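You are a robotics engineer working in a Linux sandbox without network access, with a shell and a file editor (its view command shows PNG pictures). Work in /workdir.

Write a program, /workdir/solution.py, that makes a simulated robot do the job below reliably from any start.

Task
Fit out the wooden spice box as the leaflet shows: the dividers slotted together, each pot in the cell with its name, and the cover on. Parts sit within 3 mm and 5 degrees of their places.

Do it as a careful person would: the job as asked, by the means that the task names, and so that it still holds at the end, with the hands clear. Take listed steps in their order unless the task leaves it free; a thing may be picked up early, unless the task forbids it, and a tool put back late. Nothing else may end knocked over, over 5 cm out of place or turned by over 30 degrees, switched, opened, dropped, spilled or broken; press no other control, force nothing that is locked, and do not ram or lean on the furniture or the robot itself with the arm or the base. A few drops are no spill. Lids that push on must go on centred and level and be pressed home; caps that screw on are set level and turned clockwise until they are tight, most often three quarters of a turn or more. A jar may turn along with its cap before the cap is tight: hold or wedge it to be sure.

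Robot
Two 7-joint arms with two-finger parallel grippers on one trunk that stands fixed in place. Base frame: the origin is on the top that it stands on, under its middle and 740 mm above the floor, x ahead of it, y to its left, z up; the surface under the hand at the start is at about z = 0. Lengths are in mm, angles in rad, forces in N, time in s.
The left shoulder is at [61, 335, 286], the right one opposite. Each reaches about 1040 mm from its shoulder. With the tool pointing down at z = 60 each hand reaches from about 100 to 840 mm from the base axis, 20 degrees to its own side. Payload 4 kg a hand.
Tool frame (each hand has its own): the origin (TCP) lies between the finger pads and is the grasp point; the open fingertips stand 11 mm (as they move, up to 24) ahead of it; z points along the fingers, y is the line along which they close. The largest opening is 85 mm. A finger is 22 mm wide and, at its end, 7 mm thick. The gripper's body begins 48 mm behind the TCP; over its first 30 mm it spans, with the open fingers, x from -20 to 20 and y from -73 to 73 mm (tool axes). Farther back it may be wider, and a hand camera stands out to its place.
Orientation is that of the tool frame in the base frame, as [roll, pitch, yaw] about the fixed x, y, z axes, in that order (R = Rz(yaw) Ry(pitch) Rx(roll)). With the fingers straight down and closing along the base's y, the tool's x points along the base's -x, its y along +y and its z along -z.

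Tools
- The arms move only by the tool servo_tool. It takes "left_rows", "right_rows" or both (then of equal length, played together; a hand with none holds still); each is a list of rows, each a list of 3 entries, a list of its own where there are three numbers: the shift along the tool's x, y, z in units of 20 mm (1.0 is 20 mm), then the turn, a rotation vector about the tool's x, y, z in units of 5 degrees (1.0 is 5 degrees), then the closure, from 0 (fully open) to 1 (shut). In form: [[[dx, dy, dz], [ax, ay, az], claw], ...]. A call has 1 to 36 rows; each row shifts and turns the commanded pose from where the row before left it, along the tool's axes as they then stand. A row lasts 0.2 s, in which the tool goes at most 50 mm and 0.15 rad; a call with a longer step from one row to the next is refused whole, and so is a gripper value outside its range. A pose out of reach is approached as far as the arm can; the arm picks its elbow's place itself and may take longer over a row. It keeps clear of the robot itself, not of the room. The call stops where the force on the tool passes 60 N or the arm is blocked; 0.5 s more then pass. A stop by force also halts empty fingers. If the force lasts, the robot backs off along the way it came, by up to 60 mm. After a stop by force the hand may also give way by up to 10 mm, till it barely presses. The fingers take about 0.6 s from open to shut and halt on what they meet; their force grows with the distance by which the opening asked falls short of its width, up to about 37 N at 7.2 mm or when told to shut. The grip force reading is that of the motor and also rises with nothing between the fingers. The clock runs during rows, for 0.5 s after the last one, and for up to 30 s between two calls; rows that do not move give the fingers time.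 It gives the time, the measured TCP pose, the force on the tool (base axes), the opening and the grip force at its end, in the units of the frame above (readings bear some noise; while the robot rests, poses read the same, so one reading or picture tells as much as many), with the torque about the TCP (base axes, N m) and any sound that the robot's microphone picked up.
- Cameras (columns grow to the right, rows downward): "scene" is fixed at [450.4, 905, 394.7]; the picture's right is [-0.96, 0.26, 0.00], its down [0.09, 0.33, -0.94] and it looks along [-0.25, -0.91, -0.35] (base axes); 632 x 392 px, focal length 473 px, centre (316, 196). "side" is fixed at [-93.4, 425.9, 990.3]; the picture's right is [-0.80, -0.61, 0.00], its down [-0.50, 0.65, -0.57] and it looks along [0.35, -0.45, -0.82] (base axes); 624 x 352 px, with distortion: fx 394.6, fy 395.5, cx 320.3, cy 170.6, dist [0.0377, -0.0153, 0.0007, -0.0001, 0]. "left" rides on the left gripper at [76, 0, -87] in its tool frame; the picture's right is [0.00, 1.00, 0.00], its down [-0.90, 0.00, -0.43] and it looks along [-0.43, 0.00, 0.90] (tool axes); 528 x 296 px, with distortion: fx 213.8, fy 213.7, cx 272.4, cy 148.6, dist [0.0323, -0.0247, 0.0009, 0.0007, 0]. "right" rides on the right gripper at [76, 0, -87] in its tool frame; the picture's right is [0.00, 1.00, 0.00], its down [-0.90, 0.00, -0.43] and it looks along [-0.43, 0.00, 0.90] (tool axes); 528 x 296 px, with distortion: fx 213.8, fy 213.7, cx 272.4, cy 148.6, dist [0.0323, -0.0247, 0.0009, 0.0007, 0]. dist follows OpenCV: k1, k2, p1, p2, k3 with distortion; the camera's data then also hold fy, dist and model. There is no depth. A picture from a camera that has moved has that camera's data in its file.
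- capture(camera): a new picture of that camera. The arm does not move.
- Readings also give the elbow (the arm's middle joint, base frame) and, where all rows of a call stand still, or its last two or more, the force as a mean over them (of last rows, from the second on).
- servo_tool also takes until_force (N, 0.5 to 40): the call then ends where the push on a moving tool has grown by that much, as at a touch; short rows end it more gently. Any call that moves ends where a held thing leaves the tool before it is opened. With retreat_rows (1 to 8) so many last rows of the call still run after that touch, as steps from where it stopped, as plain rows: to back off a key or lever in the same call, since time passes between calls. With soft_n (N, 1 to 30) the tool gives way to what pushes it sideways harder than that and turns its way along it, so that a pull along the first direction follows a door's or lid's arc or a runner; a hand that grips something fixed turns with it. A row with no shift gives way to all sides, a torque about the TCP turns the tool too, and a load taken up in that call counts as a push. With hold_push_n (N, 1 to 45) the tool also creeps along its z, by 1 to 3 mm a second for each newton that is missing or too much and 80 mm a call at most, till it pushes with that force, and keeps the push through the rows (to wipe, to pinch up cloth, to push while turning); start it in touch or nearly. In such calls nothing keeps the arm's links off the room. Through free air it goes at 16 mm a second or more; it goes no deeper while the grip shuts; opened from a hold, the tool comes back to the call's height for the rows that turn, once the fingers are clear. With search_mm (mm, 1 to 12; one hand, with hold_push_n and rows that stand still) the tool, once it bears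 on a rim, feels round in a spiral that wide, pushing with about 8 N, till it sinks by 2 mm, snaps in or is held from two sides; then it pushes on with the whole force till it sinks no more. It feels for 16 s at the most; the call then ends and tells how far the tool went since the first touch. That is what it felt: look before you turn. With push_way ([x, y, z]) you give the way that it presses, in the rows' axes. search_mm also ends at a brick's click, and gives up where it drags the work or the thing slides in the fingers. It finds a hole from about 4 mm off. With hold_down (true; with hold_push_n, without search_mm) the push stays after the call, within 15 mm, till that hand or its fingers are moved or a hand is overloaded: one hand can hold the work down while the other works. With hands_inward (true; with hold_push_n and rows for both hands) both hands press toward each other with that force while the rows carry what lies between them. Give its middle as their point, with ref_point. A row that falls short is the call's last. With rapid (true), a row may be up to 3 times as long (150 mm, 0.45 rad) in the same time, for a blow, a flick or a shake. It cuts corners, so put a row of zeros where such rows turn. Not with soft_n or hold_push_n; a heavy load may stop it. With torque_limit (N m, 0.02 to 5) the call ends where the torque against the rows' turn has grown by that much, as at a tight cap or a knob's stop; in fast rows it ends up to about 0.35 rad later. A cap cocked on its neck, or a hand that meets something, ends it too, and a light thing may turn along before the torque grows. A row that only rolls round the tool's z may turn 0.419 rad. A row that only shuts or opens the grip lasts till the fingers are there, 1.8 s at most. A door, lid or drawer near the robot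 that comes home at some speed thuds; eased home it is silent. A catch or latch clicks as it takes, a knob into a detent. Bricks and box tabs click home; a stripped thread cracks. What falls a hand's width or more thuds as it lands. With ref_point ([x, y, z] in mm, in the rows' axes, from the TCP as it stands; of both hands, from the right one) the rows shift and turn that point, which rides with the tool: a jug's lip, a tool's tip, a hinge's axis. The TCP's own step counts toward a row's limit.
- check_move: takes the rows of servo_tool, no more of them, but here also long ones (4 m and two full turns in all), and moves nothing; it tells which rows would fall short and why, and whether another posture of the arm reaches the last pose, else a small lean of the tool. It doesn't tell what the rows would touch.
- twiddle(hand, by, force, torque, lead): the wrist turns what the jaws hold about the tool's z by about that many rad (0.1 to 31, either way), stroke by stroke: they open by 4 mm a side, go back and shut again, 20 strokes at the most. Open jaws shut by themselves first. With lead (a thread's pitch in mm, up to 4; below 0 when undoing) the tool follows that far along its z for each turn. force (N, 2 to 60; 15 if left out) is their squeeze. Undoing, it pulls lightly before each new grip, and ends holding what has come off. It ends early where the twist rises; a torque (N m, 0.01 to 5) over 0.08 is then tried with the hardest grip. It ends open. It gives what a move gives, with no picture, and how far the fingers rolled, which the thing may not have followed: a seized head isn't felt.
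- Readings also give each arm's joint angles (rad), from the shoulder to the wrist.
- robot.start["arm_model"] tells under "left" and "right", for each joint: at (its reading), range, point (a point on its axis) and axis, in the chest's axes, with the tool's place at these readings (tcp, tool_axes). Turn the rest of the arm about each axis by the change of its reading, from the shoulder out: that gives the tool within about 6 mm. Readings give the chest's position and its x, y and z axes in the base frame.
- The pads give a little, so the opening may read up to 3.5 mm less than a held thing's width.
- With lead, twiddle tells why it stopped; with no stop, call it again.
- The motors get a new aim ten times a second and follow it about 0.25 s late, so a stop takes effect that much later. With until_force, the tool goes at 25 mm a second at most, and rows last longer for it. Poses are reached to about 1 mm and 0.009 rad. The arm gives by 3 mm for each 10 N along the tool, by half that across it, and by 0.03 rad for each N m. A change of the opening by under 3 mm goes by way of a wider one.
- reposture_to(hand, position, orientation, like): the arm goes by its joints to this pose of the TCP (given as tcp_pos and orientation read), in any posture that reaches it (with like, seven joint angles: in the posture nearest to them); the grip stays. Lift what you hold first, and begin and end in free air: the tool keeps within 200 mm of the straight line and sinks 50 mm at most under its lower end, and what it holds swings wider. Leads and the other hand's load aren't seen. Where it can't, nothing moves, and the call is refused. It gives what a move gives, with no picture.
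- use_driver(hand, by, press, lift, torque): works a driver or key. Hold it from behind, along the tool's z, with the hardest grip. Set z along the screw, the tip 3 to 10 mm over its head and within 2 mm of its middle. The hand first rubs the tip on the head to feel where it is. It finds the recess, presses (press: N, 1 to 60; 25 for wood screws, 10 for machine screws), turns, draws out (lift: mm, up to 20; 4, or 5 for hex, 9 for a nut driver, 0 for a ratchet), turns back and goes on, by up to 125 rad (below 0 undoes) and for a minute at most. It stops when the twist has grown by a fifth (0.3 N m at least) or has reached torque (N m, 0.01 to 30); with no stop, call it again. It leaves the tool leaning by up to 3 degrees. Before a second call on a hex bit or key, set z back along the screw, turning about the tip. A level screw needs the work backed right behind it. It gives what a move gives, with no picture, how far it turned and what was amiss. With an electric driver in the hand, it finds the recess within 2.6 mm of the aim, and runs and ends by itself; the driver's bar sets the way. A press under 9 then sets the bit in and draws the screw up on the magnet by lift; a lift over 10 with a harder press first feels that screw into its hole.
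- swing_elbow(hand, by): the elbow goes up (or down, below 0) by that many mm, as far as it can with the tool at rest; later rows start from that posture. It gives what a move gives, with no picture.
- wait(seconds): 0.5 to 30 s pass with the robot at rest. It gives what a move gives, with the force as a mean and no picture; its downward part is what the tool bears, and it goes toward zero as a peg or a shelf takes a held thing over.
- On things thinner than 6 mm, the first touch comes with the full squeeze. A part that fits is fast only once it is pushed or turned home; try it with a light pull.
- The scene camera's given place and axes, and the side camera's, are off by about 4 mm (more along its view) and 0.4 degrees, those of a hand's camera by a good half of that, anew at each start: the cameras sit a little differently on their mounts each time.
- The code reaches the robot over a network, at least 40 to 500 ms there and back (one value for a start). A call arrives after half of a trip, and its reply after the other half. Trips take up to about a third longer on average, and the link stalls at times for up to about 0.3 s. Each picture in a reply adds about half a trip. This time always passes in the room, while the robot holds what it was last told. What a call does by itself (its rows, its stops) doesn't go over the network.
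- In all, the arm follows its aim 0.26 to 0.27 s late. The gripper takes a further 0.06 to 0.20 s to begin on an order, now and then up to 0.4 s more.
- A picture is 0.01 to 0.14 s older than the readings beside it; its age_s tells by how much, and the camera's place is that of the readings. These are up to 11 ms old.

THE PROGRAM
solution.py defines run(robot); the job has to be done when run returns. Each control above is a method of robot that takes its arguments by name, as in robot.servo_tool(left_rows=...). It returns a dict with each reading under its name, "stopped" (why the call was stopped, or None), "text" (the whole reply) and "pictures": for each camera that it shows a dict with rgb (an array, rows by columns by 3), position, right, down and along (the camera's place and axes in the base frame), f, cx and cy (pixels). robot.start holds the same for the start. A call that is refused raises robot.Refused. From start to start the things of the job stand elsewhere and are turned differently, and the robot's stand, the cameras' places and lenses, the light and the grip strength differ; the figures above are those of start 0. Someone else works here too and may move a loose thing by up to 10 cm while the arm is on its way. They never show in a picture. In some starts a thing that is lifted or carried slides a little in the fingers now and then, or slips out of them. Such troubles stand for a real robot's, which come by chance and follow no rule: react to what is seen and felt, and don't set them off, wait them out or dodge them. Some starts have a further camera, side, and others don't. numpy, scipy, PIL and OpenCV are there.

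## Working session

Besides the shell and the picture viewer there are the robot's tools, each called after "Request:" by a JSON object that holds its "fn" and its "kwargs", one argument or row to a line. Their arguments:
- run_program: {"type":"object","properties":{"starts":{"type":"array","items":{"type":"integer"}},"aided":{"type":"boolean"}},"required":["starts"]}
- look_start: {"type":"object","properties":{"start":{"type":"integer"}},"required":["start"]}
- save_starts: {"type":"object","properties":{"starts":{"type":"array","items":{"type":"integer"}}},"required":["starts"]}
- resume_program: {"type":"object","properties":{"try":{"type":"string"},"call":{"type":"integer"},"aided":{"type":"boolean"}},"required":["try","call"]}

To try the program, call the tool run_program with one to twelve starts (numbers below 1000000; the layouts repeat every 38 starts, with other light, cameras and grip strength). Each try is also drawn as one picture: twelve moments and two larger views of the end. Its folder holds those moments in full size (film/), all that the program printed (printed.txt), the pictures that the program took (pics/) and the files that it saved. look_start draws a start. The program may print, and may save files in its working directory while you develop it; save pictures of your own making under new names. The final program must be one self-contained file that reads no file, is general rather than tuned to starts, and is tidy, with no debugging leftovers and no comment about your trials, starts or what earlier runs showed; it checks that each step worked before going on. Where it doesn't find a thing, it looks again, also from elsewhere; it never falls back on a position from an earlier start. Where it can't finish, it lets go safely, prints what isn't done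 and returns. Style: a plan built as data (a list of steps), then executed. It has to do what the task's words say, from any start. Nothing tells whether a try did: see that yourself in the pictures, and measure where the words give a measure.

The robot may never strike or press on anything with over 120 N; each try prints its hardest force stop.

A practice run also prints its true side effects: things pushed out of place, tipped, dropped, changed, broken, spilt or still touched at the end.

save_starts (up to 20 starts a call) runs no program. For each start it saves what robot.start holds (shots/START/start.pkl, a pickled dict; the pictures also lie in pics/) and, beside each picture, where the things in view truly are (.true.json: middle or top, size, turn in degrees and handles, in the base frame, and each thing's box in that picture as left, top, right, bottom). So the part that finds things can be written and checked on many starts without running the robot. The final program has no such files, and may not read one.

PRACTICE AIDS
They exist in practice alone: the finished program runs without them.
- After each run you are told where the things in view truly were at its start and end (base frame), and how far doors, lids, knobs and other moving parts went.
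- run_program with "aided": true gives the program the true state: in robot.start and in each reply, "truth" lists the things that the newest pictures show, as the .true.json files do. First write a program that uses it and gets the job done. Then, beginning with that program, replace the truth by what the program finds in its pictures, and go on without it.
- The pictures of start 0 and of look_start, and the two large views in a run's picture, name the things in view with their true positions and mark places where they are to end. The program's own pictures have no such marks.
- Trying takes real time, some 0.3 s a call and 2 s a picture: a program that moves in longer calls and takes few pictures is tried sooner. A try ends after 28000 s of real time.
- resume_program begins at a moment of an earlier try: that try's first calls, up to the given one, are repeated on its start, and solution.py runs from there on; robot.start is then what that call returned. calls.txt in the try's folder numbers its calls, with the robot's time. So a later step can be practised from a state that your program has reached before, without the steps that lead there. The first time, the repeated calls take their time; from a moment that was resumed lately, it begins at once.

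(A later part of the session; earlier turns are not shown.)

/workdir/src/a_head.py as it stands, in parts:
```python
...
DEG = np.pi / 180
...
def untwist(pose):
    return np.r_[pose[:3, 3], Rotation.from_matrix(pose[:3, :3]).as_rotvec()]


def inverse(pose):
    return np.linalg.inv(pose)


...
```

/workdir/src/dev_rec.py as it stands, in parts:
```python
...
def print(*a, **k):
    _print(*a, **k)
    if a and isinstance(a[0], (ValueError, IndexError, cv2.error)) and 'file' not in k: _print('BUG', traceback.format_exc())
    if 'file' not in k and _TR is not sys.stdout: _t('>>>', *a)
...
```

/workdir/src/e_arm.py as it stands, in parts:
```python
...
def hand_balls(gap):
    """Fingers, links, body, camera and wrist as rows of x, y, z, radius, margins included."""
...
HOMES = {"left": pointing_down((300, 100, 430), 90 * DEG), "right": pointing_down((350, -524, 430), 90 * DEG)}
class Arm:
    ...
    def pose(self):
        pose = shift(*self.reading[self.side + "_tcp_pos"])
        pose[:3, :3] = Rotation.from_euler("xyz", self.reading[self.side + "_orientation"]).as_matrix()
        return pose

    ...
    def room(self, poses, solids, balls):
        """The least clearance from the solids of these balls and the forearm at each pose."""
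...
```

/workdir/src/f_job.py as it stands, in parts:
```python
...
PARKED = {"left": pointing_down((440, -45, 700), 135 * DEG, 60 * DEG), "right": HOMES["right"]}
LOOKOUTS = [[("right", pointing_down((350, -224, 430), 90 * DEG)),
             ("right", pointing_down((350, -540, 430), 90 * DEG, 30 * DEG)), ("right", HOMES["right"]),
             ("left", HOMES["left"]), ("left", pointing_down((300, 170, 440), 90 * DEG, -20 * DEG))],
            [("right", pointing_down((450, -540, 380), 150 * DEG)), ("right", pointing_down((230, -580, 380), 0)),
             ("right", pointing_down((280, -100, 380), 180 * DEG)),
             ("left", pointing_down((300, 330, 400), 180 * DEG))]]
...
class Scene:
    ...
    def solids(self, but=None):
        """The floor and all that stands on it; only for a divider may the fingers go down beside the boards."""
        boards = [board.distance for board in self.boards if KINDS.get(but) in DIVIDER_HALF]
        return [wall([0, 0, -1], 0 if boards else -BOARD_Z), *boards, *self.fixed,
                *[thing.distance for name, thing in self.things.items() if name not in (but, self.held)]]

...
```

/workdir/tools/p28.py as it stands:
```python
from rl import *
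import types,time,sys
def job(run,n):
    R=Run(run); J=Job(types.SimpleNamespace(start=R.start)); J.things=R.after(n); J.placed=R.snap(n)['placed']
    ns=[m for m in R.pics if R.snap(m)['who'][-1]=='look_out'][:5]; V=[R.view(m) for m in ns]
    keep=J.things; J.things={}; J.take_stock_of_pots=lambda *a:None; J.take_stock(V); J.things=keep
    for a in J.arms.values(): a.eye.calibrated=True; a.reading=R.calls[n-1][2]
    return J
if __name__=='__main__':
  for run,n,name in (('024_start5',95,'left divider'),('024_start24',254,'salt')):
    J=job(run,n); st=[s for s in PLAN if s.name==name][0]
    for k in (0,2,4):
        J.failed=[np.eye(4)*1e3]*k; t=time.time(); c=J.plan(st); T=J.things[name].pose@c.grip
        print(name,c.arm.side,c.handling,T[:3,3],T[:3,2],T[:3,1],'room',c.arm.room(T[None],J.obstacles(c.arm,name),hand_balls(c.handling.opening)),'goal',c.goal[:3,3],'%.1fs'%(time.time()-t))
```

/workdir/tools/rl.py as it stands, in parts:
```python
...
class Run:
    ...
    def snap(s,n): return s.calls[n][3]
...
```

View /workdir/runs/034_start141/film.png

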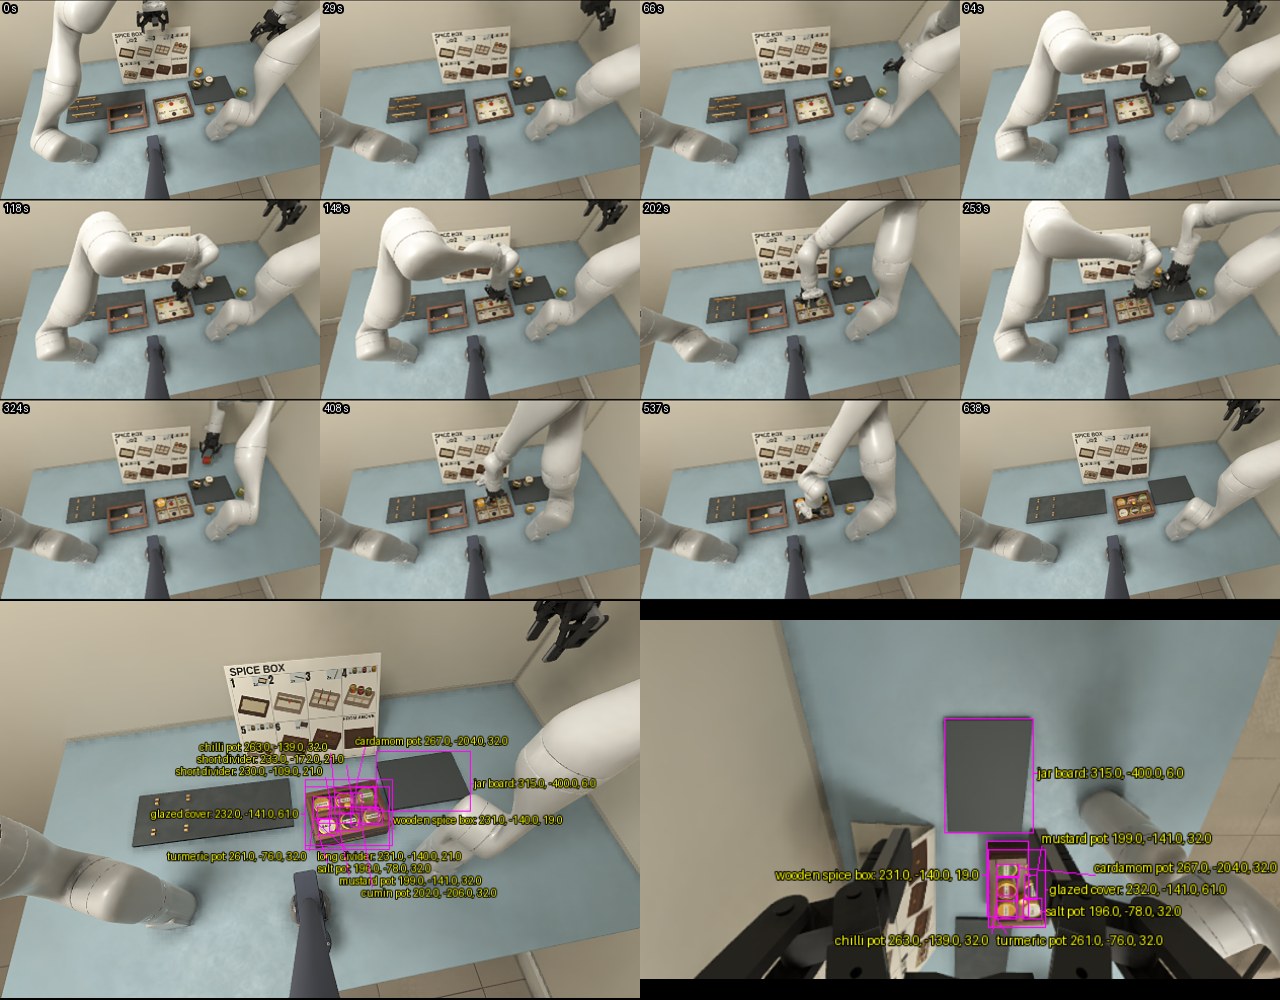

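```bash
cd /workdir/tools; cat > p44.py <<'EOF'
from p28 import *
J=job('034_start141',168); R=Run('034_start141'); a=J.arms['right']
for n in (167,169,170,172,174):
    a.reading=R.calls[n][2]; print(n,a.pose[:3,3],a.pose[:3,2].round(2),'room',a.room(a.pose[None],J.fixed,hand_balls(a.gap)).round(1))
g0,g1=R.snap(168)['grip'],R.snap(176)['grip']; u=untwist(inverse(g0)@g1); print('change in the pot frame',u[:3].round(1),(u[3:]/DEG).round(1))
import glob
for run in ('034_start133','034_start141','034_start122','034_start144','033_start108'):
    R=Run(run); J=job(run,R.pics[12])
    print(run,[ (s,J.arms[s].room(p[None],J.solids(),hand_balls(85)).round().item()) for s,p in [*PARKED.items(),*HOMES.items(),*LOOKOUTS[0],*LOOKOUTS[1]]])
EOF
python3 -W ignore p44.py
```

```text
167 [ 510.7 -420.7  138.1] [ 0.    0.01 -1.  ] room [28.6]
169 [ 515.7 -422.8  124.8] [-0.4   0.12 -0.91] room [-49.4]
170 [ 518.4 -423.2   82.7] [-0.39  0.12 -0.91] room [-49.2]
172 [ 512.4 -422.7   87. ] [-0.41  0.12 -0.9 ] room [-50.]
174 [ 512.7 -422.1  124.7] [-0.41  0.12 -0.9 ] room [-50.]
change in the pot frame [3.1 4.6 0.1] [ 0.1  0.  31.7]
034_start133 [('left', 114.0), ('right', 78.0), ('left', 218.0), ('right', 78.0), ('right', 168.0), ('right', 123.0), ('right', 78.0), ('left', 218.0), ('left', 218.0), ('right', 41.0), ('right', 60.0), ('right', 200.0), ('left', 180.0)]
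034_start141 [('left', 170.0), ('right', 223.0), ('left', 253.0), ('right', 223.0), ('right', 223.0), ('right', 223.0), ('right', 223.0), ('left', 253.0), ('left', 231.0), ('right', 97.0), ('right', 208.0), ('right', 238.0), ('left', 204.0)]
034_start122 [('left', 142.0), ('right', 280.0), ('left', 155.0), ('right', 280.0), ('right', 240.0), ('right', 262.0), ('right', 280.0), ('left', 155.0), ('left', 119.0), ('right', 299.0), ('right', 218.0), ('right', 223.0), ('left', -37.0)]
034_start144 [('left', 142.0), ('right', 280.0), ('left', 156.0), ('right', 280.0), ('right', 240.0), ('right', 262.0), ('right', 280.0), ('left', 156.0), ('left', 120.0), ('right', 299.0), ('right', 218.0), ('right', 227.0), ('left', -35.0)]
033_start108 [('left', 166.0), ('right', 220.0), ('left', 249.0), ('right', 220.0), ('right', 220.0), ('right', 220.0), ('right', 220.0), ('left', 249.0), ('left', 231.0), ('right', 93.0), ('right', 212.0), ('right', 238.0), ('left', 204.0)]
```

```bash
cd /workdir; ls; wc -l src/*; cat build.sh
```

```text
build.sh
hist
pics
runs
shots
solution.py
src
start0
tmp
tools
   152 src/a_head.py
   167 src/b_shapes.py
   260 src/c_sight.py
   346 src/d_search.py
    65 src/dev_collect.py
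    23 src/dev_drop.txt
    62 src/dev_ins.py
    96 src/dev_rec.py
   321 src/e_arm.py
   956 src/f_job.py
  2448 total
#!/bin/bash
# build.sh [rec [PDIV PPOT PCOV SALT [LAST]]]
cd /workdir; cat src/[a-z]_*.py ${1:+src/dev_$1.py} > solution.py
[ -n "$2" ] && { echo "PDIV, PPOT, PCOV, SALT = $2, $3, $4, $5"; cat src/dev_drop.txt; echo "PLAN = PLAN[:${6:-99}]"; } >> solution.py
python3 -c "import ast;ast.parse(open('solution.py').read())"; wc -l solution.py
```

```bash
cd /workdir; sed -n 1,420p src/f_job.py
```

```text
# ---------------------------------------------------------------------------------------------
# How the parts are held
# ---------------------------------------------------------------------------------------------
# width: between the pads; opening: to come and go; aim: height over its place at which a part is
# lined up; gates: heights at which it has to be free of touch; press: the force that seats it;
# slack: how far over its place it may seem to be when it is down; least: the hand's clearance.
Handling = namedtuple("Handling", "width opening aim gates press slack least", defaults=[0])
DIVIDER = Handling(DIVIDER_THICKNESS, 15, 33, (27, 23), 8, 2.5)
EDGEWISE = DIVIDER._replace(width=DIVIDER_HEIGHT, opening=34)
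SHUT = DIVIDER._replace(width=0, opening=0)     # to drag a divider with the fingertips
POT = Handling(2 * POT_RADIUS, 58, 6, (), 5, 7)
HANDLING = {"long": DIVIDER, "short": DIVIDER, "cover": Handling(2 * KNOB_RADIUS, 44, 11, (4,), 10, 2.5),
            **dict.fromkeys(CELLS, POT)}
# Where room is short, the fingers open with less play, then grip less deep, and at last may brush a neighbour.
Pinch = namedtuple("Pinch", "play shallow least")
PINCHES = [Pinch(1.0, False, 0), Pinch(0.5, False, 0), Pinch(0.5, True, 0), Pinch(0.5, True, -2.5),
           Pinch(0.5, True, -6)]
HOVER, NEAR = 100.0, 28.0                       # how far back from a grip the hand stops to look
TAKING = 28.0                                   # the opening with which a hand takes a divider from the other
SLIPS = [(0, 2, 0), (0, 8, 0), (6, 0, 0), (-6, 0, 0),       # along the tool's x and z, and degrees about its y
         *[(0, 3, way * angle) for angle in (10, 20, 32, 45) for way in (1, -1)]]
EASY_LEANS, STEEP_LEANS, ALL_LEANS = range(-30, 31, 10), range(-60, 61, 15), range(-150, 151, 15)
IN_GUIDES = np.array([0.1, 0.2, 8, 0.003, 0.08, 0.002])     # how far a slotted divider may give, in its own axes
IN_HAND = np.array([4, 1, 2, 0.01, 0.05, 0.02])             # how far a part may give, in the tool's axes


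def grips_of(kind, leans, shallow=False):
    """Tool poses in a part's frame; the tool may lean about the line along which the fingers close."""
    grips = []
    for lean in np.array(leans) * DEG:
        slant = abs(np.sin(lean))
        if kind in DIVIDER_HALF:
            yaws, touch, beyond = (0, 180), (-18, 0, DIVIDER_HEIGHT / 2 - 9), 7 - 9 * slant - 8 * shallow
        elif kind == "cover":
            yaws, touch, beyond = range(0, 360, 30), (0, 0, KNOB_TOP - 7), 10 - 9 * slant
        else:
            yaws, touch = range(0, 360, 15), (0, 0, POT_HEIGHT / 2 + 16 * np.cos(lean))
            beyond = 5.5 - (4 + 8.5 * slant) * shallow
        grips += [turn(z=yaw * DEG) @ shift(*touch) @ DOWN @ turn(y=lean)
                  @ shift(z=beyond - fingertip(HANDLING[kind].width)) for yaw in yaws]
    return np.array(grips)


def edge_grips(kind, pose):
    """Tool poses that close on a lying divider's long edges, toward one end, which leaves room for a second hand.

    They stop just short of it; the rest of the way is felt. If it lies aslant, they slant half as much.
    """
    places, leans = np.arange(36, DIVIDER_HALF[kind] - 5, 10), np.array(EASY_LEANS) * DEG
    upward = turn(x=np.copysign(90 * DEG, pose[2, 1]) - askew(pose) / 2)
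    return np.array([shift(end * x) @ upward @ turn(z=yaw) @ shift(z=-5) @ turn(y=lean)
                     @ shift(z=-fingertip(DIVIDER_HEIGHT) - 11 * abs(np.tan(lean)))
                     for x, end, yaw, lean in grid(places, (-1, 1), (0, np.pi), leans)])


def end_grips(shallow):
    """Tool poses that take a lying pot by its lid and its bottom."""
    return np.array([flat(0, 0, POT_HEIGHT / 2, yaw * DEG) @ turn(y=90 * DEG) @ turn(z=side * 90 * DEG)
                     @ shift(z=-8 - 4 * shallow - fingertip(POT_HEIGHT))
                     for yaw, side in grid(range(0, 360, 15), (-1, 1))])


OFFERS = np.array([flat(x, y, z, yaw * DEG) @ turn(x=roll * DEG) for x, y, z, yaw, roll in grid(
    (240, 320, 400), (-120, 0, 120), (170, 250, 330), (-40, -20, 0, 20, 40, 140, 160, 180, 200, 220), (-45, 45))])


def handling_of(kind, grip, pinch):
    usual = EDGEWISE if kind in DIVIDER_HALF and abs(grip[2, 1]) > 0.7 else HANDLING[kind]
    return usual._replace(opening=usual.width + pinch.play * (usual.opening - usual.width), least=pinch.least)


def balls_round(thing):
    """Balls that fill a thing, as rows of x, y, z, radius."""
    low, high = thing.shape.low, thing.shape.high
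    if thing.kind in CELLS:
        return np.c_[carry(thing.pose, np.vstack([ring(16, 10, 8), ring(16, 38, 8)])), np.full(16, 10)]
    radius = 13.0
    axes = [np.linspace(a + radius, b - radius, int((b - a) / 24) + 1) if b - a > 2 * radius else [(a + b) / 2]
            for a, b in zip(low, high)]
    centres = carry(thing.pose, grid(*axes[:2], axes[2][:1]))
    return np.c_[centres, np.full(len(centres), radius)]


# ---------------------------------------------------------------------------------------------
# What is where
# ---------------------------------------------------------------------------------------------
PARKED = {"left": pointing_down((440, -45, 700), 135 * DEG, 60 * DEG), "right": HOMES["right"]}
LOOKOUTS = [[("right", pointing_down((350, -224, 430), 90 * DEG)),
             ("right", pointing_down((350, -540, 430), 90 * DEG, 30 * DEG)), ("right", HOMES["right"]),
             ("left", HOMES["left"]), ("left", pointing_down((300, 170, 440), 90 * DEG, -20 * DEG))],
            [("right", pointing_down((450, -540, 380), 150 * DEG)), ("right", pointing_down((230, -580, 380), 0)),
             ("right", pointing_down((280, -100, 380), 180 * DEG)),
             ("left", pointing_down((300, 330, 400), 180 * DEG))]]
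TABLE = (450, -110), (540, 790), 4              # the middle, half size and cell of a chart of all within reach
KINDS = {"box": "box", "cover": "cover", "long divider": "long", "left divider": "short", "right divider": "short",
         **{name: name for name in CELLS}}


def viewpoints(point, leans, offsets):
    """Tool poses, turned every way and at these leans, with the camera at these offsets from a point."""
    return np.array([pointing_down(point, yaw * DEG, lean * DEG) @ shift(*offset - CAMERA_AT)
                     for yaw in range(0, 360, 20) for lean in leans for offset in np.array(offsets)])


class Scene:
    """The two arms and what they know of the things on the table."""

    def __init__(self, robot):
        self.robot = robot
        self.arms = {side: Arm(robot, side) for side in ("left", "right")}
        self.things = {}
        self.placed = {}                        # poses in the box's frame of the parts that are in it
        self.held = self.grip = None            # the name of what the working arm holds; its pose in the tool frame
        self.arm = self.arms["right"]
        self.table, self.boards = None, []      # the chart of the survey; the flat boards on the table
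        self.fixed = [capsule([0, 0, 0], [0, 0, 40], 70), capsule([0, 0, 80], [-200, 0, 900], 45)]
        self.fixed += [capsule(arm.shoulder * [1, 1, 0], arm.shoulder, 52) for arm in self.arms.values()]

    def others(self, name):
        return [thing for other, thing in self.things.items() if other != name]

    def model(self, name):
        """A copy of a thing that may be fitted to pictures, and the other things; the box comes with its pots."""
        thing, pots = copy.copy(self.things[name]), [pot for pot in CELLS if name == "box" and pot in self.placed]
        if pots:
            thing.shape = Shape(sum((pot_solids(pot, *self.placed[pot][:3, 3]) for pot in pots), box_solids()))
        return thing, [self.things[other] for other in self.things if other != name and other not in pots]

    def solids(self, but=None):
        """The floor and all that stands on it; only for a divider may the fingers go down beside the boards."""
        boards = [board.distance for board in self.boards if KINDS.get(but) in DIVIDER_HALF]
        return [wall([0, 0, -1], 0 if boards else -BOARD_Z), *boards, *self.fixed,
                *[thing.distance for name, thing in self.things.items() if name not in (but, self.held)]]

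    def in_the_open(self, places):
        """Those of some places that are not in the robot, the leaflet's stand or a wall."""
        return places[np.min([solid(np.c_[places, np.full(len(places), 25)]) for solid in self.fixed], 0) > 5]

    def partner(self, arm):
        return self.arms["left" if arm.side == "right" else "right"]

    def obstacles(self, arm, but=None):
        """What an arm has to avoid once the other one is parked."""
        return self.solids(but) + self.partner(arm).solids(PARKED[self.partner(arm).side], 25)

    # -- getting about --
    def travel(self, arm, pose):
        held = [self.things[self.held].distance] if self.held and arm is not self.arm else []
        arm.go(pose, self.solids() + self.partner(arm).solids() + held)

    def park(self, arm):
        """Take an arm out of the way; if it is hemmed in, the other one goes first."""
        try:
            if not arm.at(PARKED[arm.side]):
                self.travel(arm, PARKED[arm.side])
        except Trouble:
            for each in (self.partner(arm), arm):
                self.travel(each, PARKED[each.side])

    def go(self, pose):
        """Move the working arm, with the other one out of its way."""
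        self.park(self.partner(self.arm))
        self.travel(self.arm, pose)

    def look_at(self, point, height=200, slant=0.55, roll=None, arms=None, away=0):
        """Look at a point from so high over it and at this slant, with the camera so far away from where it is."""
        poses = viewpoints(point, (0, -20, 20, -40, 40), [(slant * height, 0, -height)])
        moved = np.linalg.norm((poses - self.arm.pose)[:, :3] @ np.r_[CAMERA_AT, 1], axis=-1)
        options = []
        for arm in arms or self.arms.values():
            costs = arm.costs([poses], self.obstacles(arm), arm.gap) + 2 * (arm is not self.arm)
            costs += 0.7 * np.abs(arm.roll(poses) - (arm.roll(arm.pose) if roll is None else roll))
            costs += 0.15 * np.maximum(away - moved, 0)
            options += [(costs[k], arm, poses[k]) for k in np.argsort(costs)[:3] if np.isfinite(costs[k])]
        for _, self.arm, pose in sorted(options, key=lambda option: option[0]):
            if arms is None:
                self.calibrate(self.arm)
            try:
                self.go(pose)
                return self.arm.look()
            except Trouble as trouble:
                print(trouble)
        raise Trouble(f"no camera gets to see the place {np.round(point)}")

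    def post_watcher(self):
        """Bring the other hand to where its camera sees the held divider's side."""
        watcher, thing = self.partner(self.arm), self.things[self.held]
        point = thing.middle * [1, 1, 0] + [0, 0, 60]
        offsets = grid([0.4], [-0.6, 0, 0.6], [-1])
        poses = viewpoints(point, range(-45, 76, 15), np.vstack([far * unit(offsets) for far in (220, 280, 360)]))
        sights = poses[:, :3] @ np.r_[CAMERA_AT, 1] - point
        solids = self.solids() + self.arm.solids(margin=15) + self.arm.solids(shift(z=-70) @ self.arm.pose, 15)
        costs = watcher.costs([poses], solids, watcher.gap) + 0.04 * np.linalg.norm(sights, axis=-1)
        costs += 40 * np.maximum(0.62 - np.abs(unit(sights) @ thing.pose[:3, 1]), 0)
        costs += 40 * np.maximum(np.abs(unit(sights)[:, 2] - 0.6) - 0.15, 0)
        for k in np.argsort(costs)[:min(np.isfinite(costs).sum(), 150)]:
            if watcher.route(watcher.pose, poses[k], solids) is not None:
                return self.travel(watcher, poses[k])
        raise Trouble(f"the {watcher.side} camera doesn't get to see the {self.held}")

    def side_view(self):
        """The other hand's view of the held divider, made to agree with the box where that is in it."""
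        watcher = self.partner(self.arm)
        if watcher.at(PARKED[watcher.side]):
            self.post_watcher()
        view, eye, (box, others) = watcher.look(), copy.copy(watcher.eye), self.model("box")
        view.hide([carry(self.arm.pose, corners) for corners in finger_outlines(self.arm.gap) + HAND_OUTLINES])
        view.eye = eye
        if fit(box, [view], others, FIXED, (7, 4, 2.5, 2), calibrate=eye) < 0.4:
            view.eye = watcher.eye
        return view

    def look_again(self, point, height=200):
        """Look at a point from another side than the working hand's camera does now."""
        roll = self.arm.roll(self.arm.pose)
        return self.look_at(point, height, roll=roll - np.copysign(0.85, roll), arms=[self.arm], away=80)

    def calibrate(self, arm):
        """Learn how an arm's camera sits, from looks at the box from several sides."""
        box, views = self.things["box"], []
        if arm.eye.calibrated:
            return
        way = np.sign(arm.roll(arm.pose)) or 1.0
        for height, slant, roll in ((200, 0.3, 1.5), (200, 0.75, 0), (140, 0.35, 0), (180, 0.3, -1.5)):
            before = box.middle
            views.append(self.look_at(before, height, slant, way * roll, [arm]))
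            self.find("box", views[-1])
            self.move("box", flat(*box.pose[:2, 3], 0, yaw_of(box.pose)))
            if len(views) > 1 and np.linalg.norm(box.middle - before) > 14:
                raise Trouble("the box has moved")
        box, others = self.model("box")
        if fit(box, views, others, reaches=(10, 7, 4, 2.5, 2), calibrate=arm.eye) < 0.5:
            arm.eye.correction = np.eye(4)
            raise Trouble("the looks at the box don't agree")
        self.move("box", box.pose)
        arm.eye.calibrated = True

    # -- finding things --
    def look_out(self, lookouts):
        views = []
        for side, pose in sorted(lookouts, key=lambda lookout: lookout[0] != self.arm.side):
            try:
                self.arm = self.arms[side]
                self.go(pose)
                views.append(self.arm.look())
            except Trouble as trouble:
                print(trouble)
        return views

    def survey(self):
        """Look over the whole table and find all things."""
        views = []
        for lookouts in LOOKOUTS:
            views += self.look_out(lookouts)
            try:
                return self.take_stock(views)
            except Lost as lost:
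                print(lost)
        raise Trouble("not all things were found")

    def take_stock(self, views):
        def best(name, pattern, yaws, z=0.0, least=0.5):
            score, pose = Chart(rest, *TABLE).best(pattern, yaws * DEG, shift(z=z))
            if score < least:
                raise Lost(name)
            return pose

        def note(name, *sought):
            self.things[name] = Thing(KINDS[name], best(name, *sought))
            return [view.beside([self.things[name]]) for view in rest]

        rest = views
        if "leaflet" not in self.things:
            foot = best("leaflet", leaflet_pattern(), np.arange(-165, -14, 1.5), least=0.7)
            self.fixed += [wall(*side) for side in walls(Chart(views, *TABLE), foot)] + [Thing("stand", foot).distance]
            self.things["leaflet"] = Thing("leaflet", foot @ turn(x=-LEAFLET_LEAN))
        rest = [view.beside([self.things["leaflet"]]) for view in views]
        rest = note("cover", PATTERNS["cover"], np.arange(0, 180, 5), COVER_REST)
        rest = note("box", EMPTY_BOX, np.arange(0, 360, 6))
        for name, kind in KINDS.items():
            if kind in DIVIDER_HALF:
                rest = note(name, PATTERNS[kind], np.arange(0, 180, 3), RACK_Z)
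        table = Chart(rest, *TABLE)
        self.take_stock_of_pots(views, table)
        for kind, half in BOARD_HALF.items():
            self.boards.append(Thing(kind, best(kind, board_pattern(half), np.arange(0, 180, 1.5), least=0)))
            rest = [view.beside(self.boards) for view in rest]
        self.table = table

    def take_stock_of_pots(self, views, table):
        """Look closely at the likely places till all pots are found, and name them by colour and label."""
        known = [thing for name, thing in self.things.items() if name not in CELLS]
        pots, close = [], []
        for place in self.in_the_open(pot_places(table, known))[:len(CELLS) + 2]:
            if len(pots) == len(CELLS) or any(np.linalg.norm(pot.middle[:2] - place) < 35 for pot in pots):
                continue
            view = self.look_at(np.r_[place, 30])
            found = [(*find_pot([view], place, known + pots), view)]
            if found[0][0] < 0.6:
                view = self.look_again(np.r_[place, 30])
                found.append((*find_pot([view], place, known + pots), view))
            share, pose, view = best_of(found)
            if share > 0.42:
                pots.append(Thing("salt", pose))
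                close.append(view)
        if len(pots) < len(CELLS):
            raise Lost("last pot")
        scores = [[*name_scores(pot.pose, [view], views).values()] for pot, view in zip(pots, close)]
        for name, row in zip(CELLS, linear_sum_assignment(np.transpose(scores), maximize=True)[1]):
            clearness, pose = read_label(name, pots[row].pose, close[row])
            self.things[name] = Thing(name, pose if clearness > LEGIBLE else pots[row].pose)

    def refine(self, name, view, reaches=(4, 2.5, 2), least=0.0):
        """Correct a thing's pose from a view, unless less than a share of its edges fit; give that share."""
        thing, others = self.model(name)
        if name in CELLS:
            share, thing.pose = fit_pot(name, [thing.pose], [view], others, reaches)
        else:
            level = name != "cover" and view.eye.calibrated
            share = fit(thing, [view], others, ON_TABLE if level else PROPPED, reaches)
        if share >= least:
            self.move(name, thing.pose)
        return share

    def move(self, name, pose):
        """Note a thing's new pose; the box takes along what is in it."""
        self.things[name].pose = pose
        if name == "box":
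            for part, place in self.placed.items():
                self.things[part].pose = pose @ place

    def check_name(self, name, view):
        """If the pot taken for this one clearly bears another name, the two change places in the notes."""
        pot = self.things[name]
        other = self.things[name_of(pot.pose, [view])]
        if other is not pot and read_label(other.kind, pot.pose, view)[0] > LEGIBLE + 0.15:
            pot.pose, other.pose = other.pose, pot.pose
            raise Lost(name)

    def locate_pot(self, name, view):
        pot, others = self.things[name], self.others(name)
        if self.refine(name, view, (7, 4, 2.5, 2), least=0.5) >= 0.5:
            return self.check_name(name, view)
        for place in pot_places(Chart([view.beside(others)], pot.middle[:2], 170, 3), others)[:2]:
            share, pose = find_pot([view], place, others, name)
            unmoved = np.linalg.norm(Thing(name, pose).middle - pot.middle) < 10
            if share > 0.3 and unmoved or share > 0.45 and name_of(pose, [view]) == name:
                return self.move(name, pose)
        raise Lost(name)

    def locate(self, name, view):
        """Find a thing in a close view, though it may have been shifted by a hand's width."""
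        if name in CELLS:
            return self.locate_pot(name, view)
        thing, fits = self.things[name], []
        before, (slope, roll) = thing.pose, slope_and_roll(thing.pose)

        def attempt(pose, reaches):
            self.move(name, pose)
            fits.append((self.refine(name, view, reaches), thing.pose))
            return fits[-1][0]

        if max(attempt(before, (3, 2)), attempt(before, (6, 4, 2.5, 2))) < 0.65 or thing.kind in DIVIDER_HALF:
            chart, yaws = Chart([view.beside(self.others(name))], before[:2, 3], 240, 3), np.arange(-45, 46, 3) * DEG
            guess = chart.best(PATTERNS[thing.kind], yaw_of(before) + yaws, shift(z=before[2, 3]) @ slope)[1]
            attempt(guess @ roll, (12, 8, 5, 3, 2))
        share, pose = best_of(fits)
        found = share > (0.35 if name == "box" and alike(before, pose, 4, 2 * DEG) else 0.45)
        self.move(name, pose if found else before)
        if not found:
            raise Lost(name)
        if thing.kind in DIVIDER_HALF and abs(pose[2, 1]) > 0.7:
            thing.pose = by_notches(thing.kind, pose, [view])

    def find(self, name, view):
        """Locate a thing in a view, or else from higher up and another side."""
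        try:
            self.locate(name, view)
        except Lost:
            self.locate(name, self.look_again(self.things[name].middle, 290))

    def search(self, name, place):
        """Look at a place from three sides for a thing that may lie anyhow; say whether it is there."""
        thing, others, point = self.things[name], self.others(name), np.r_[place, 20]
        views, arms = [], self.arms.values() if name == "box" else None
        for roll in np.copysign(1.1, self.arm.roll(self.arm.pose)) * np.array([1, 0, -1]):
            views.append(self.look_at(point, 220, roll=roll, arms=arms, away=80 * bool(views)))
            arms = [self.arm]
        chart = Chart([view.beside(others) for view in views], place, 240, 3)
        if name in CELLS:
            fits = (find_pot(views, place, others, name, (24, 35, 46, 58, 80))
                    for place in fallen_pot_places(chart, rises=(0, 25, 50)))
        else:
            fits = [fit_fallen(thing.kind, fallen_poses(thing, chart)[:3], views, others)]
        for share, pose in fits:
            if share > 0.45 and (name not in CELLS or name_of(pose, views) == name):
                self.move(name, pose)
                return True
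        return False

    def seek(self, name):
        """Look for a thing that has fallen or gone: round its last place, and then all over the table."""
        thing, views = self.things[name], []
        if self.search(name, thing.middle[:2]):
            return
        for lookouts in LOOKOUTS:
            views += [view.beside(self.others(name)) for view in self.look_out(lookouts)]
            chart = Chart(views, *TABLE)
            if name in CELLS:
                taken = [self.things[pot] for pot in CELLS if pot != name]
                places = self.in_the_open(fallen_pot_places(chart, taken))[:4]
            else:
                places = [pose[:2, 3] for pose in fallen_poses(thing, chart)[:1]]
            if any(self.search(name, place) for place in places):
                return
        raise Trouble(f"the {name} is nowhere to be seen")


# ---------------------------------------------------------------------------------------------
# The work
```

```bash
cd /workdir; sed -n 420,700p src/f_job.py
```

```text
# The work
# ---------------------------------------------------------------------------------------------
Choice = namedtuple("Choice", "arm grip goal handling")


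def cheapest(options):
    """Of pairs of a score and a choice, the best choice, or None if none is possible."""
    score, choice = best_of(options + [(-np.inf, None)])
    return choice if np.isfinite(score) else None


class Job(Scene):
    def __init__(self, robot):
        super().__init__(robot)
        self.origin = self.handling = None      # where the held part came from, and how it is held
        self.lost = []                          # the names of things that have to be looked for
        self.tried, self.failed = None, []      # the tool pose being worked at; those at which trouble came up
        self.drags = []                         # the ways that the part in work has been drawn

    @property
    def edgewise(self):
        return self.handling.width == EDGEWISE.width

    # -- choosing --
    def costs(self, arm, name, poses, handling):
        """How awkward it is to take or leave a part at each of these tool poses."""
        costs = arm.costs([poses, poses @ shift(z=-NEAR), poses @ shift(z=-HOVER), shift(z=SAFE_Z) @ poses],
                          self.obstacles(arm, but=name), handling.opening, handling.least)
        for pose in self.failed:
            costs += 5 * (np.abs(poses - pose)[:, :3] < [0.3, 0.3, 0.3, 50]).all((1, 2))
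        return costs

    def choose(self, name, grips, goals, pinch, arms=None, frame=shift(), rolling=False):
        """The choice of arm, grip and goal with which a part is moved most easily, or None.

        The goals are given in frame. With rolling, each is turned about the part's own axis to suit the grip.
        """
        picks, handling, options = self.things[name].pose @ grips, handling_of(KINDS[name], grips[0], pinch), []
        rolls = np.array([turn(z=-np.arctan2(grip[1, 2], grip[0, 2]) * rolling) for grip in grips])
        for arm in arms or self.arms.values():
            costs = self.costs(arm, name, picks, handling) + 1.0 * (not arm.eye.calibrated)
            costs += 0.3 * np.abs(arm.roll(picks) - arm.roll(arm.pose)) if arm is self.arm else 1.5
            costs += 1.5 * np.abs(grips[:, 1, 1]) * (name == "cover") + 2 * (name in CELLS and arm.side == "left")
            good = np.argsort(costs)[:min(np.isfinite(costs).sum(), 7000 // max(len(goals), 1))]
            for goal in goals if len(good) else ():
                total = costs[good] + self.costs(arm, name, frame @ goal @ rolls[good] @ grips[good], handling)
                best = good[total.argmin()]
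                options.append((-total.min(), Choice(arm, grips[best], goal @ rolls[best], handling)))
        return cheapest(options)

    def free_spots(self, name, arm):
        """Level poses on bare table with room for a part, on an arm's own side, some near its base and some far."""
        bare, size = (self.table.map("table", 0) > 0.5).astype(np.uint8), self.things[name].shape.high[0]
        margin = self.table.cell * cv2.distanceTransform(cv2.medianBlur(bare, 5), cv2.DIST_L2, 3)[::6, ::6].ravel()
        points = np.c_[self.table.places[::6, ::6].reshape(-1, 2), np.full(len(margin), 30)][margin > size + 17]
        solids = self.fixed + [thing.distance for thing in self.others(name)]
        room = np.min([solid(points) for solid in solids], 0) - size
        reach = np.linalg.norm((points - arm.shoulder)[:, :2], axis=-1)
        across = -np.sign(arm.shoulder[1]) * points[:, 1]
        costs = (0.3 * np.linalg.norm(points - self.things["box"].middle, axis=-1) + 4 * np.maximum(95 - room, 0)
                 + 3 * np.maximum(across - 100, 0))
        spots, free = [], room > 25
        for wanted in (350, 450, 520, 560, 600, 640):
            if free.any():
                spots.append(points[free][(costs + 3 * np.abs(reach - wanted))[free].argmin()])
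                free &= np.linalg.norm(points - spots[-1], axis=-1) > 90
        return [flat(*spot[:2], 0, yaw * DEG) for spot in spots for yaw in range(0, 360, 15)]

    def handiest(self, name, starts, goals, grips, pinch):
        """Those of some poses from which the right hand brings a pot most easily to one of the goals."""
        arm, handling = self.arms["right"], handling_of(name, grips[0], pinch)
        leaving = np.min([self.costs(arm, name, goal @ grips, handling) for goal in goals], 0)
        grips, leaving = grips[np.isfinite(leaving)], leaving[np.isfinite(leaving)]
        costs = np.array([(self.costs(arm, name, start @ grips, POT) + leaving).min(initial=np.inf)
                          for start in starts])
        return starts[costs < costs.min() + 3]

    def choices_for_pot(self, step, pinch):
        """How a pot gets nearer to going in: it is stood up, or laid so that it can be, or else laid anyhow."""
        name, cell = step.name, self.things["box"].pose @ step.places[0]
        spots = np.array(self.free_spots(name, self.arms["right"]))
        easy, steep, every = (grips_of(name, leans, pinch.shallow) for leans in (EASY_LEANS, STEEP_LEANS, ALL_LEANS))
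        if len(spots):
            yield self.choose(name, steep, self.handiest(name, spots, [cell], easy, pinch), pinch)
        if len(spots) and tilt_of(self.things[name].pose) > 15 * DEG:
            yield self.choose(name, steep, spots, pinch)
            lying = spots @ shift(z=POT_RADIUS) @ turn(y=90 * DEG) @ shift(z=-POT_HEIGHT / 2)
            handy = self.handiest(name, lying, spots, steep[np.abs(steep[:, 1, 1]) > 0.99], PINCHES[0])
            for goals in (handy, lying):
                yield self.choose(name, np.r_[every, end_grips(pinch.shallow)], goals, pinch, rolling=True)

    def givers(self, step):
        """The arms whose partners can put a step's divider in."""
        slotting = self.things["box"].pose @ step.places[0] @ grips_of(KINDS[step.name], EASY_LEANS)
        return [self.partner(arm) for arm in self.arms.values()
                if np.isfinite(self.costs(arm, step.name, slotting, DIVIDER)).any()]

    def choices_for_divider(self, step, pinch):
        """How a lying divider is lifted: to be handed over, or else to be laid where it can be."""
        name, thing, givers = step.name, self.things[step.name], self.givers(step)
        grips = edge_grips(thing.kind, thing.pose)
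        yield self.choose(name, grips, [thing.pose], pinch, givers)
        lying = shift(z=DIVIDER_THICKNESS / 2) @ turn(x=np.copysign(90 * DEG, thing.pose[2, 1]))
        spots = [spot @ lying for arm in givers for spot in self.free_spots(name, arm)]
        yield self.choose(name, grips, spots, pinch)

    def choose_drag(self, name):
        """The choice with which shut fingers, set on a divider, draw it to where they get round it; or None."""
        thing, solids, options = self.things[name], self.solids(but=name)[1:], []
        spots = carry(thing.pose, grid(np.linspace(-0.8, 0.8, 5) * thing.shape.high[0], [0], [-7, 0, 7])) + [0, 0, 5]
        touches = np.array([pointing_down(spot, yaw_of(thing.pose) + yaw * DEG, lean * DEG) @ shift(z=-fingertip(0))
                            for spot in spots for yaw, lean in grid(range(0, 360, 45), (0, 15, -15))])
        off_middle = np.abs(carry(inverse(thing.pose), touches[:, :3, 3])[:, 0])
        lying = flat(*thing.middle[:2], thing.corners[..., 2].min() + 4, yaw_of(thing.pose)) @ turn(x=90 * DEG)
        outline, grips = carry(thing.pose, thing.shape.points) + [0, 0, 5], lying @ edge_grips(thing.kind, lying)
        ways = grid(np.arange(0, 360, 15) * DEG + yaw_of(thing.pose), (25, 50, 90, 140))
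        for arm in self.arms.values():
            starting = self.costs(arm, name, touches, SHUT) + off_middle / 30
            good = np.argsort(starting)[:min(np.isfinite(starting).sum(), 30)]
            for yaw, length in ways if len(good) else ():
                path = np.linspace(0, length, 8)[:, None] * [np.cos(yaw), np.sin(yaw), 0]
                rooms = np.array([solid(outline + path[:, None]).min(1) for solid in solids])
                if (rooms < np.minimum(rooms[:, :1], 1) - 2).any():
                    continue
                ending = min(self.costs(hand, name, shift(*path[-1]) @ grips, EDGEWISE._replace(opening=46)).min()
                             for hand in self.arms.values())
                repeating = 3 * sum(np.linalg.norm(path[-1] - way) < 35 for way in self.drags)
                total = starting[good] + ending + repeating + length / 50 + arm.costs(
                    [shift(*way) @ touches[good] for way in path[1:]], self.obstacles(arm, but=name), 0)
                options.append((-total.min(), Choice(arm, inverse(thing.pose) @ touches[good[total.argmin()]],
                                                     shift(*path[-1]) @ thing.pose, SHUT)))
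        return cheapest(options)

    def choices(self, step):
        """The ways to move a step's part, best first: straight to its place, or else by way of another pose.

        After repeated trouble, the roomier pinches are left out.
        """
        kind = KINDS[step.name]
        for pinch in PINCHES[len(self.failed) // 2 % 4:]:
            if kind in DIVIDER_HALF and pinch.least < 0:
                yield self.choose_drag(step.name)
            yield self.choose(step.name, grips_of(kind, EASY_LEANS, pinch.shallow), step.places, pinch,
                              frame=self.things["box"].pose)
            if kind in DIVIDER_HALF and abs(self.things[step.name].pose[2, 1]) > 0.7:
                yield from self.choices_for_divider(step, pinch)
            elif kind in CELLS:
                yield from self.choices_for_pot(step, pinch)

    def plan(self, step):
        for choice in filter(None, self.choices(step)):
            return choice
        raise Trouble(f"no hand can move the {step.name}")

    def plan_hand_over(self, step):
        """The pose in which a divider is best held out to the other hand, that hand's grip, and the place."""
        giver, taker, options = self.arm, self.partner(self.arm), []
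        holds, own, other = OFFERS @ inverse(self.grip), hand_balls(giver.gap), hand_balls(TAKING)
        holding = giver.costs([holds, holds @ shift(z=-HOVER)], self.solids(), giver.gap) + 0.01 * OFFERS[:, 2, 3]
        for grip, place in itertools.product(grips_of(KINDS[step.name], EASY_LEANS), step.places):
            if (cdist(own[:, :3], carry(self.grip @ grip, other[:, :3])) - own[:, 3:] - other[:, 3]).min() > 10:
                takes, goal = OFFERS @ grip, self.things["box"].pose @ place
                apart = (giver.wrist(holds) - taker.wrist(takes)) @ unit(giver.shoulder - taker.shoulder)
                total = (holding + taker.costs([takes, takes @ shift(z=-HOVER)], self.solids(), TAKING)
                         + self.costs(taker, step.name, goal @ grip[None], DIVIDER) + np.where(apart > 300, 0, np.inf))
                options.append((-total.min(), OFFERS[total.argmin()], grip, place))
        if np.isinf(best_of(options or [(-np.inf,)])[0]):
            raise Trouble(f"the {step.name} can't be handed over")
        return best_of(options)[1:]

    def resting_place(self):
        """Where the held part is best put down the way it was taken: on bare table, or where it came from."""
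        taken = Thing(KINDS[self.held], self.origin)
        level = shift(*-taken.middle[:2], -taken.corners[..., 2].min()) @ taken.pose
        goals = np.array([taken.pose] + [spot @ level for spot in self.free_spots(self.held, self.arm)])
        costs = self.costs(self.arm, self.held, goals @ inverse(self.grip), self.handling)
        costs[0] += 20 * (self.held != "cover")
        return goals[costs.argmin()]

    # -- picking up --
    def hover(self, step):
        """Bring a hand to where it sees a step's part and can go straight on to grip it; give grip and goal."""
        thing = self.things[step.name]
        for looks in range(6):
            arm, grip, goal, self.handling = self.plan(step)
            self.tried = thing.pose @ grip
            back = self.tried @ shift(z=-HOVER)
            if looks and arm is self.arm and arm.at(back, 25, 20 * DEG):
                return grip, goal
            if self.edgewise:
                self.calibrate(self.partner(arm))
            self.calibrate(arm)
            self.arm, arm.opening = arm, self.handling.opening
            self.go(back)
            self.find(step.name, arm.look())
            if arm.at(back) and alike(self.tried, thing.pose @ grip, 3.5, 4 * DEG):
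                return grip, goal
        raise Trouble(f"no steady grip on the {step.name} was found")

    def drag(self, name, grip, goal):
        """Press lightly on a divider and draw it along; where it ends up has to be seen afterwards."""
        arm, thing = self.arm, self.things[name]
        way = (goal - thing.pose)[:3, 3] * [1, 1, 0]
        arm.slide(thing.pose @ grip @ shift(z=-NEAR))
        arm.feel(np.r_[0, 0, NEAR + 12, 0, 0, 0], 3)
        arm.step(way, rows=int(np.linalg.norm(way) / 4.5) + 1, hold_push_n=5)
        thing.pose, self.failed = goal, []
        self.drags.append(way)
        self.lost.append(name)

    def pick_up(self, name, grip):
        arm, thing = self.arm, self.things[name]
        arm.slide(thing.pose @ grip @ shift(z=-NEAR))
        view = arm.look()
        for _ in range(3):
            if self.refine(name, view) < 0.3 or not alike(self.tried, thing.pose @ grip, 12, 12 * DEG):
                raise Trouble(f"the {name} has moved")
            error = untwist(inverse(view.tool) @ thing.pose @ grip)
            if np.linalg.norm(error[:3]) < 2.2 and np.linalg.norm(error[3:5]) < 3 * DEG:
                break
            if arm.feel(error, 8):
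                raise Trouble(f"the fingers met something at the {name}")
            view = arm.look()
        self.origin, self.grip = thing.pose, inverse(view.tool) @ thing.pose
        if self.edgewise:
            self.straddle()
        if self.edgewise or name in CELLS:
            self.grip = shift(y=-carry(self.grip, (thing.shape.low + thing.shape.high) / 2)[1]) @ self.grip
        self.placed.pop(name, None)
        self.take(name)
        if arm.step([0, 0, 30], rows=5, rest=0, until_force=20):
            raise Trouble(f"the {name} doesn't come up freely")

    def straddle(self):
        """Feel down past a lying divider's edges to what it lies on."""
        arm, before = self.arm, self.arm.pose
        arm.send([np.r_[0, 0, 1, 0, 0, 0]] * 14, until_force=4)
        self.grip = inverse(arm.pose) @ before @ self.grip

    def take(self, name):
        arm = self.arm
        self.held, arm.width, arm.load = name, self.handling.width, balls_round(Thing(KINDS[name], self.grip))
        arm.set_opening(0)

    def hand_over(self, step):
        """Pass a divider that is held by its edges to the other hand, which takes it upright; give its place."""
        giver, taker, thing = self.arm, self.partner(self.arm), self.things[step.name]
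        offer, grip, place = self.plan_hand_over(step)
        self.go(offer @ inverse(self.grip))
        thing.pose, taker.opening = giver.pose @ self.grip, TAKING
        self.travel(taker, thing.pose @ grip @ shift(z=-HOVER))
        self.check_hold(self.glance())
        taker.slide(thing.pose @ grip @ shift(z=-NEAR))
        if not taker.feel(untwist(inverse(taker.pose) @ thing.pose @ grip), 5):
            taker.set_opening(0)
        if not 0.4 < taker.gap / DIVIDER.width < 3.5:           # it may sit aslant till the giver lets go
            taker.set_opening(TAKING)
            taker.slide(taker.pose @ shift(z=-HOVER))
            raise Trouble(f"the {taker.side} hand didn't get the {step.name}")
        giver.release(45)
        giver.slide(giver.pose @ shift(z=-HOVER))
        self.arm, self.handling, self.grip = taker, DIVIDER, inverse(grip)
        thing.pose, self.origin = taker.pose @ self.grip, shift(*self.origin[:2, 3], RACK_Z)
        self.take(step.name)
        return place

    def glance(self):
        """A look by the working hand, with the held part noted where it should be."""
        view = self.arm.look()
        self.things[self.held].pose = view.tool @ self.grip
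        return view

    def check_hold(self, view):
        """See how the held part sits in the fingers.

        Its own hand sees a divider edge-on, and a pot mirrors too much for small changes to be believed.
        """
        thing, others, glassy = self.things[self.held], self.others(self.held), self.held in CELLS
        views = [view, self.side_view()] if thing.kind in DIVIDER_HALF else [view]
        axes, before = view.tool @ shift(z=fingertip(self.arm.gap) - 8), thing.pose
        centre, fits = thing.middle, []
```

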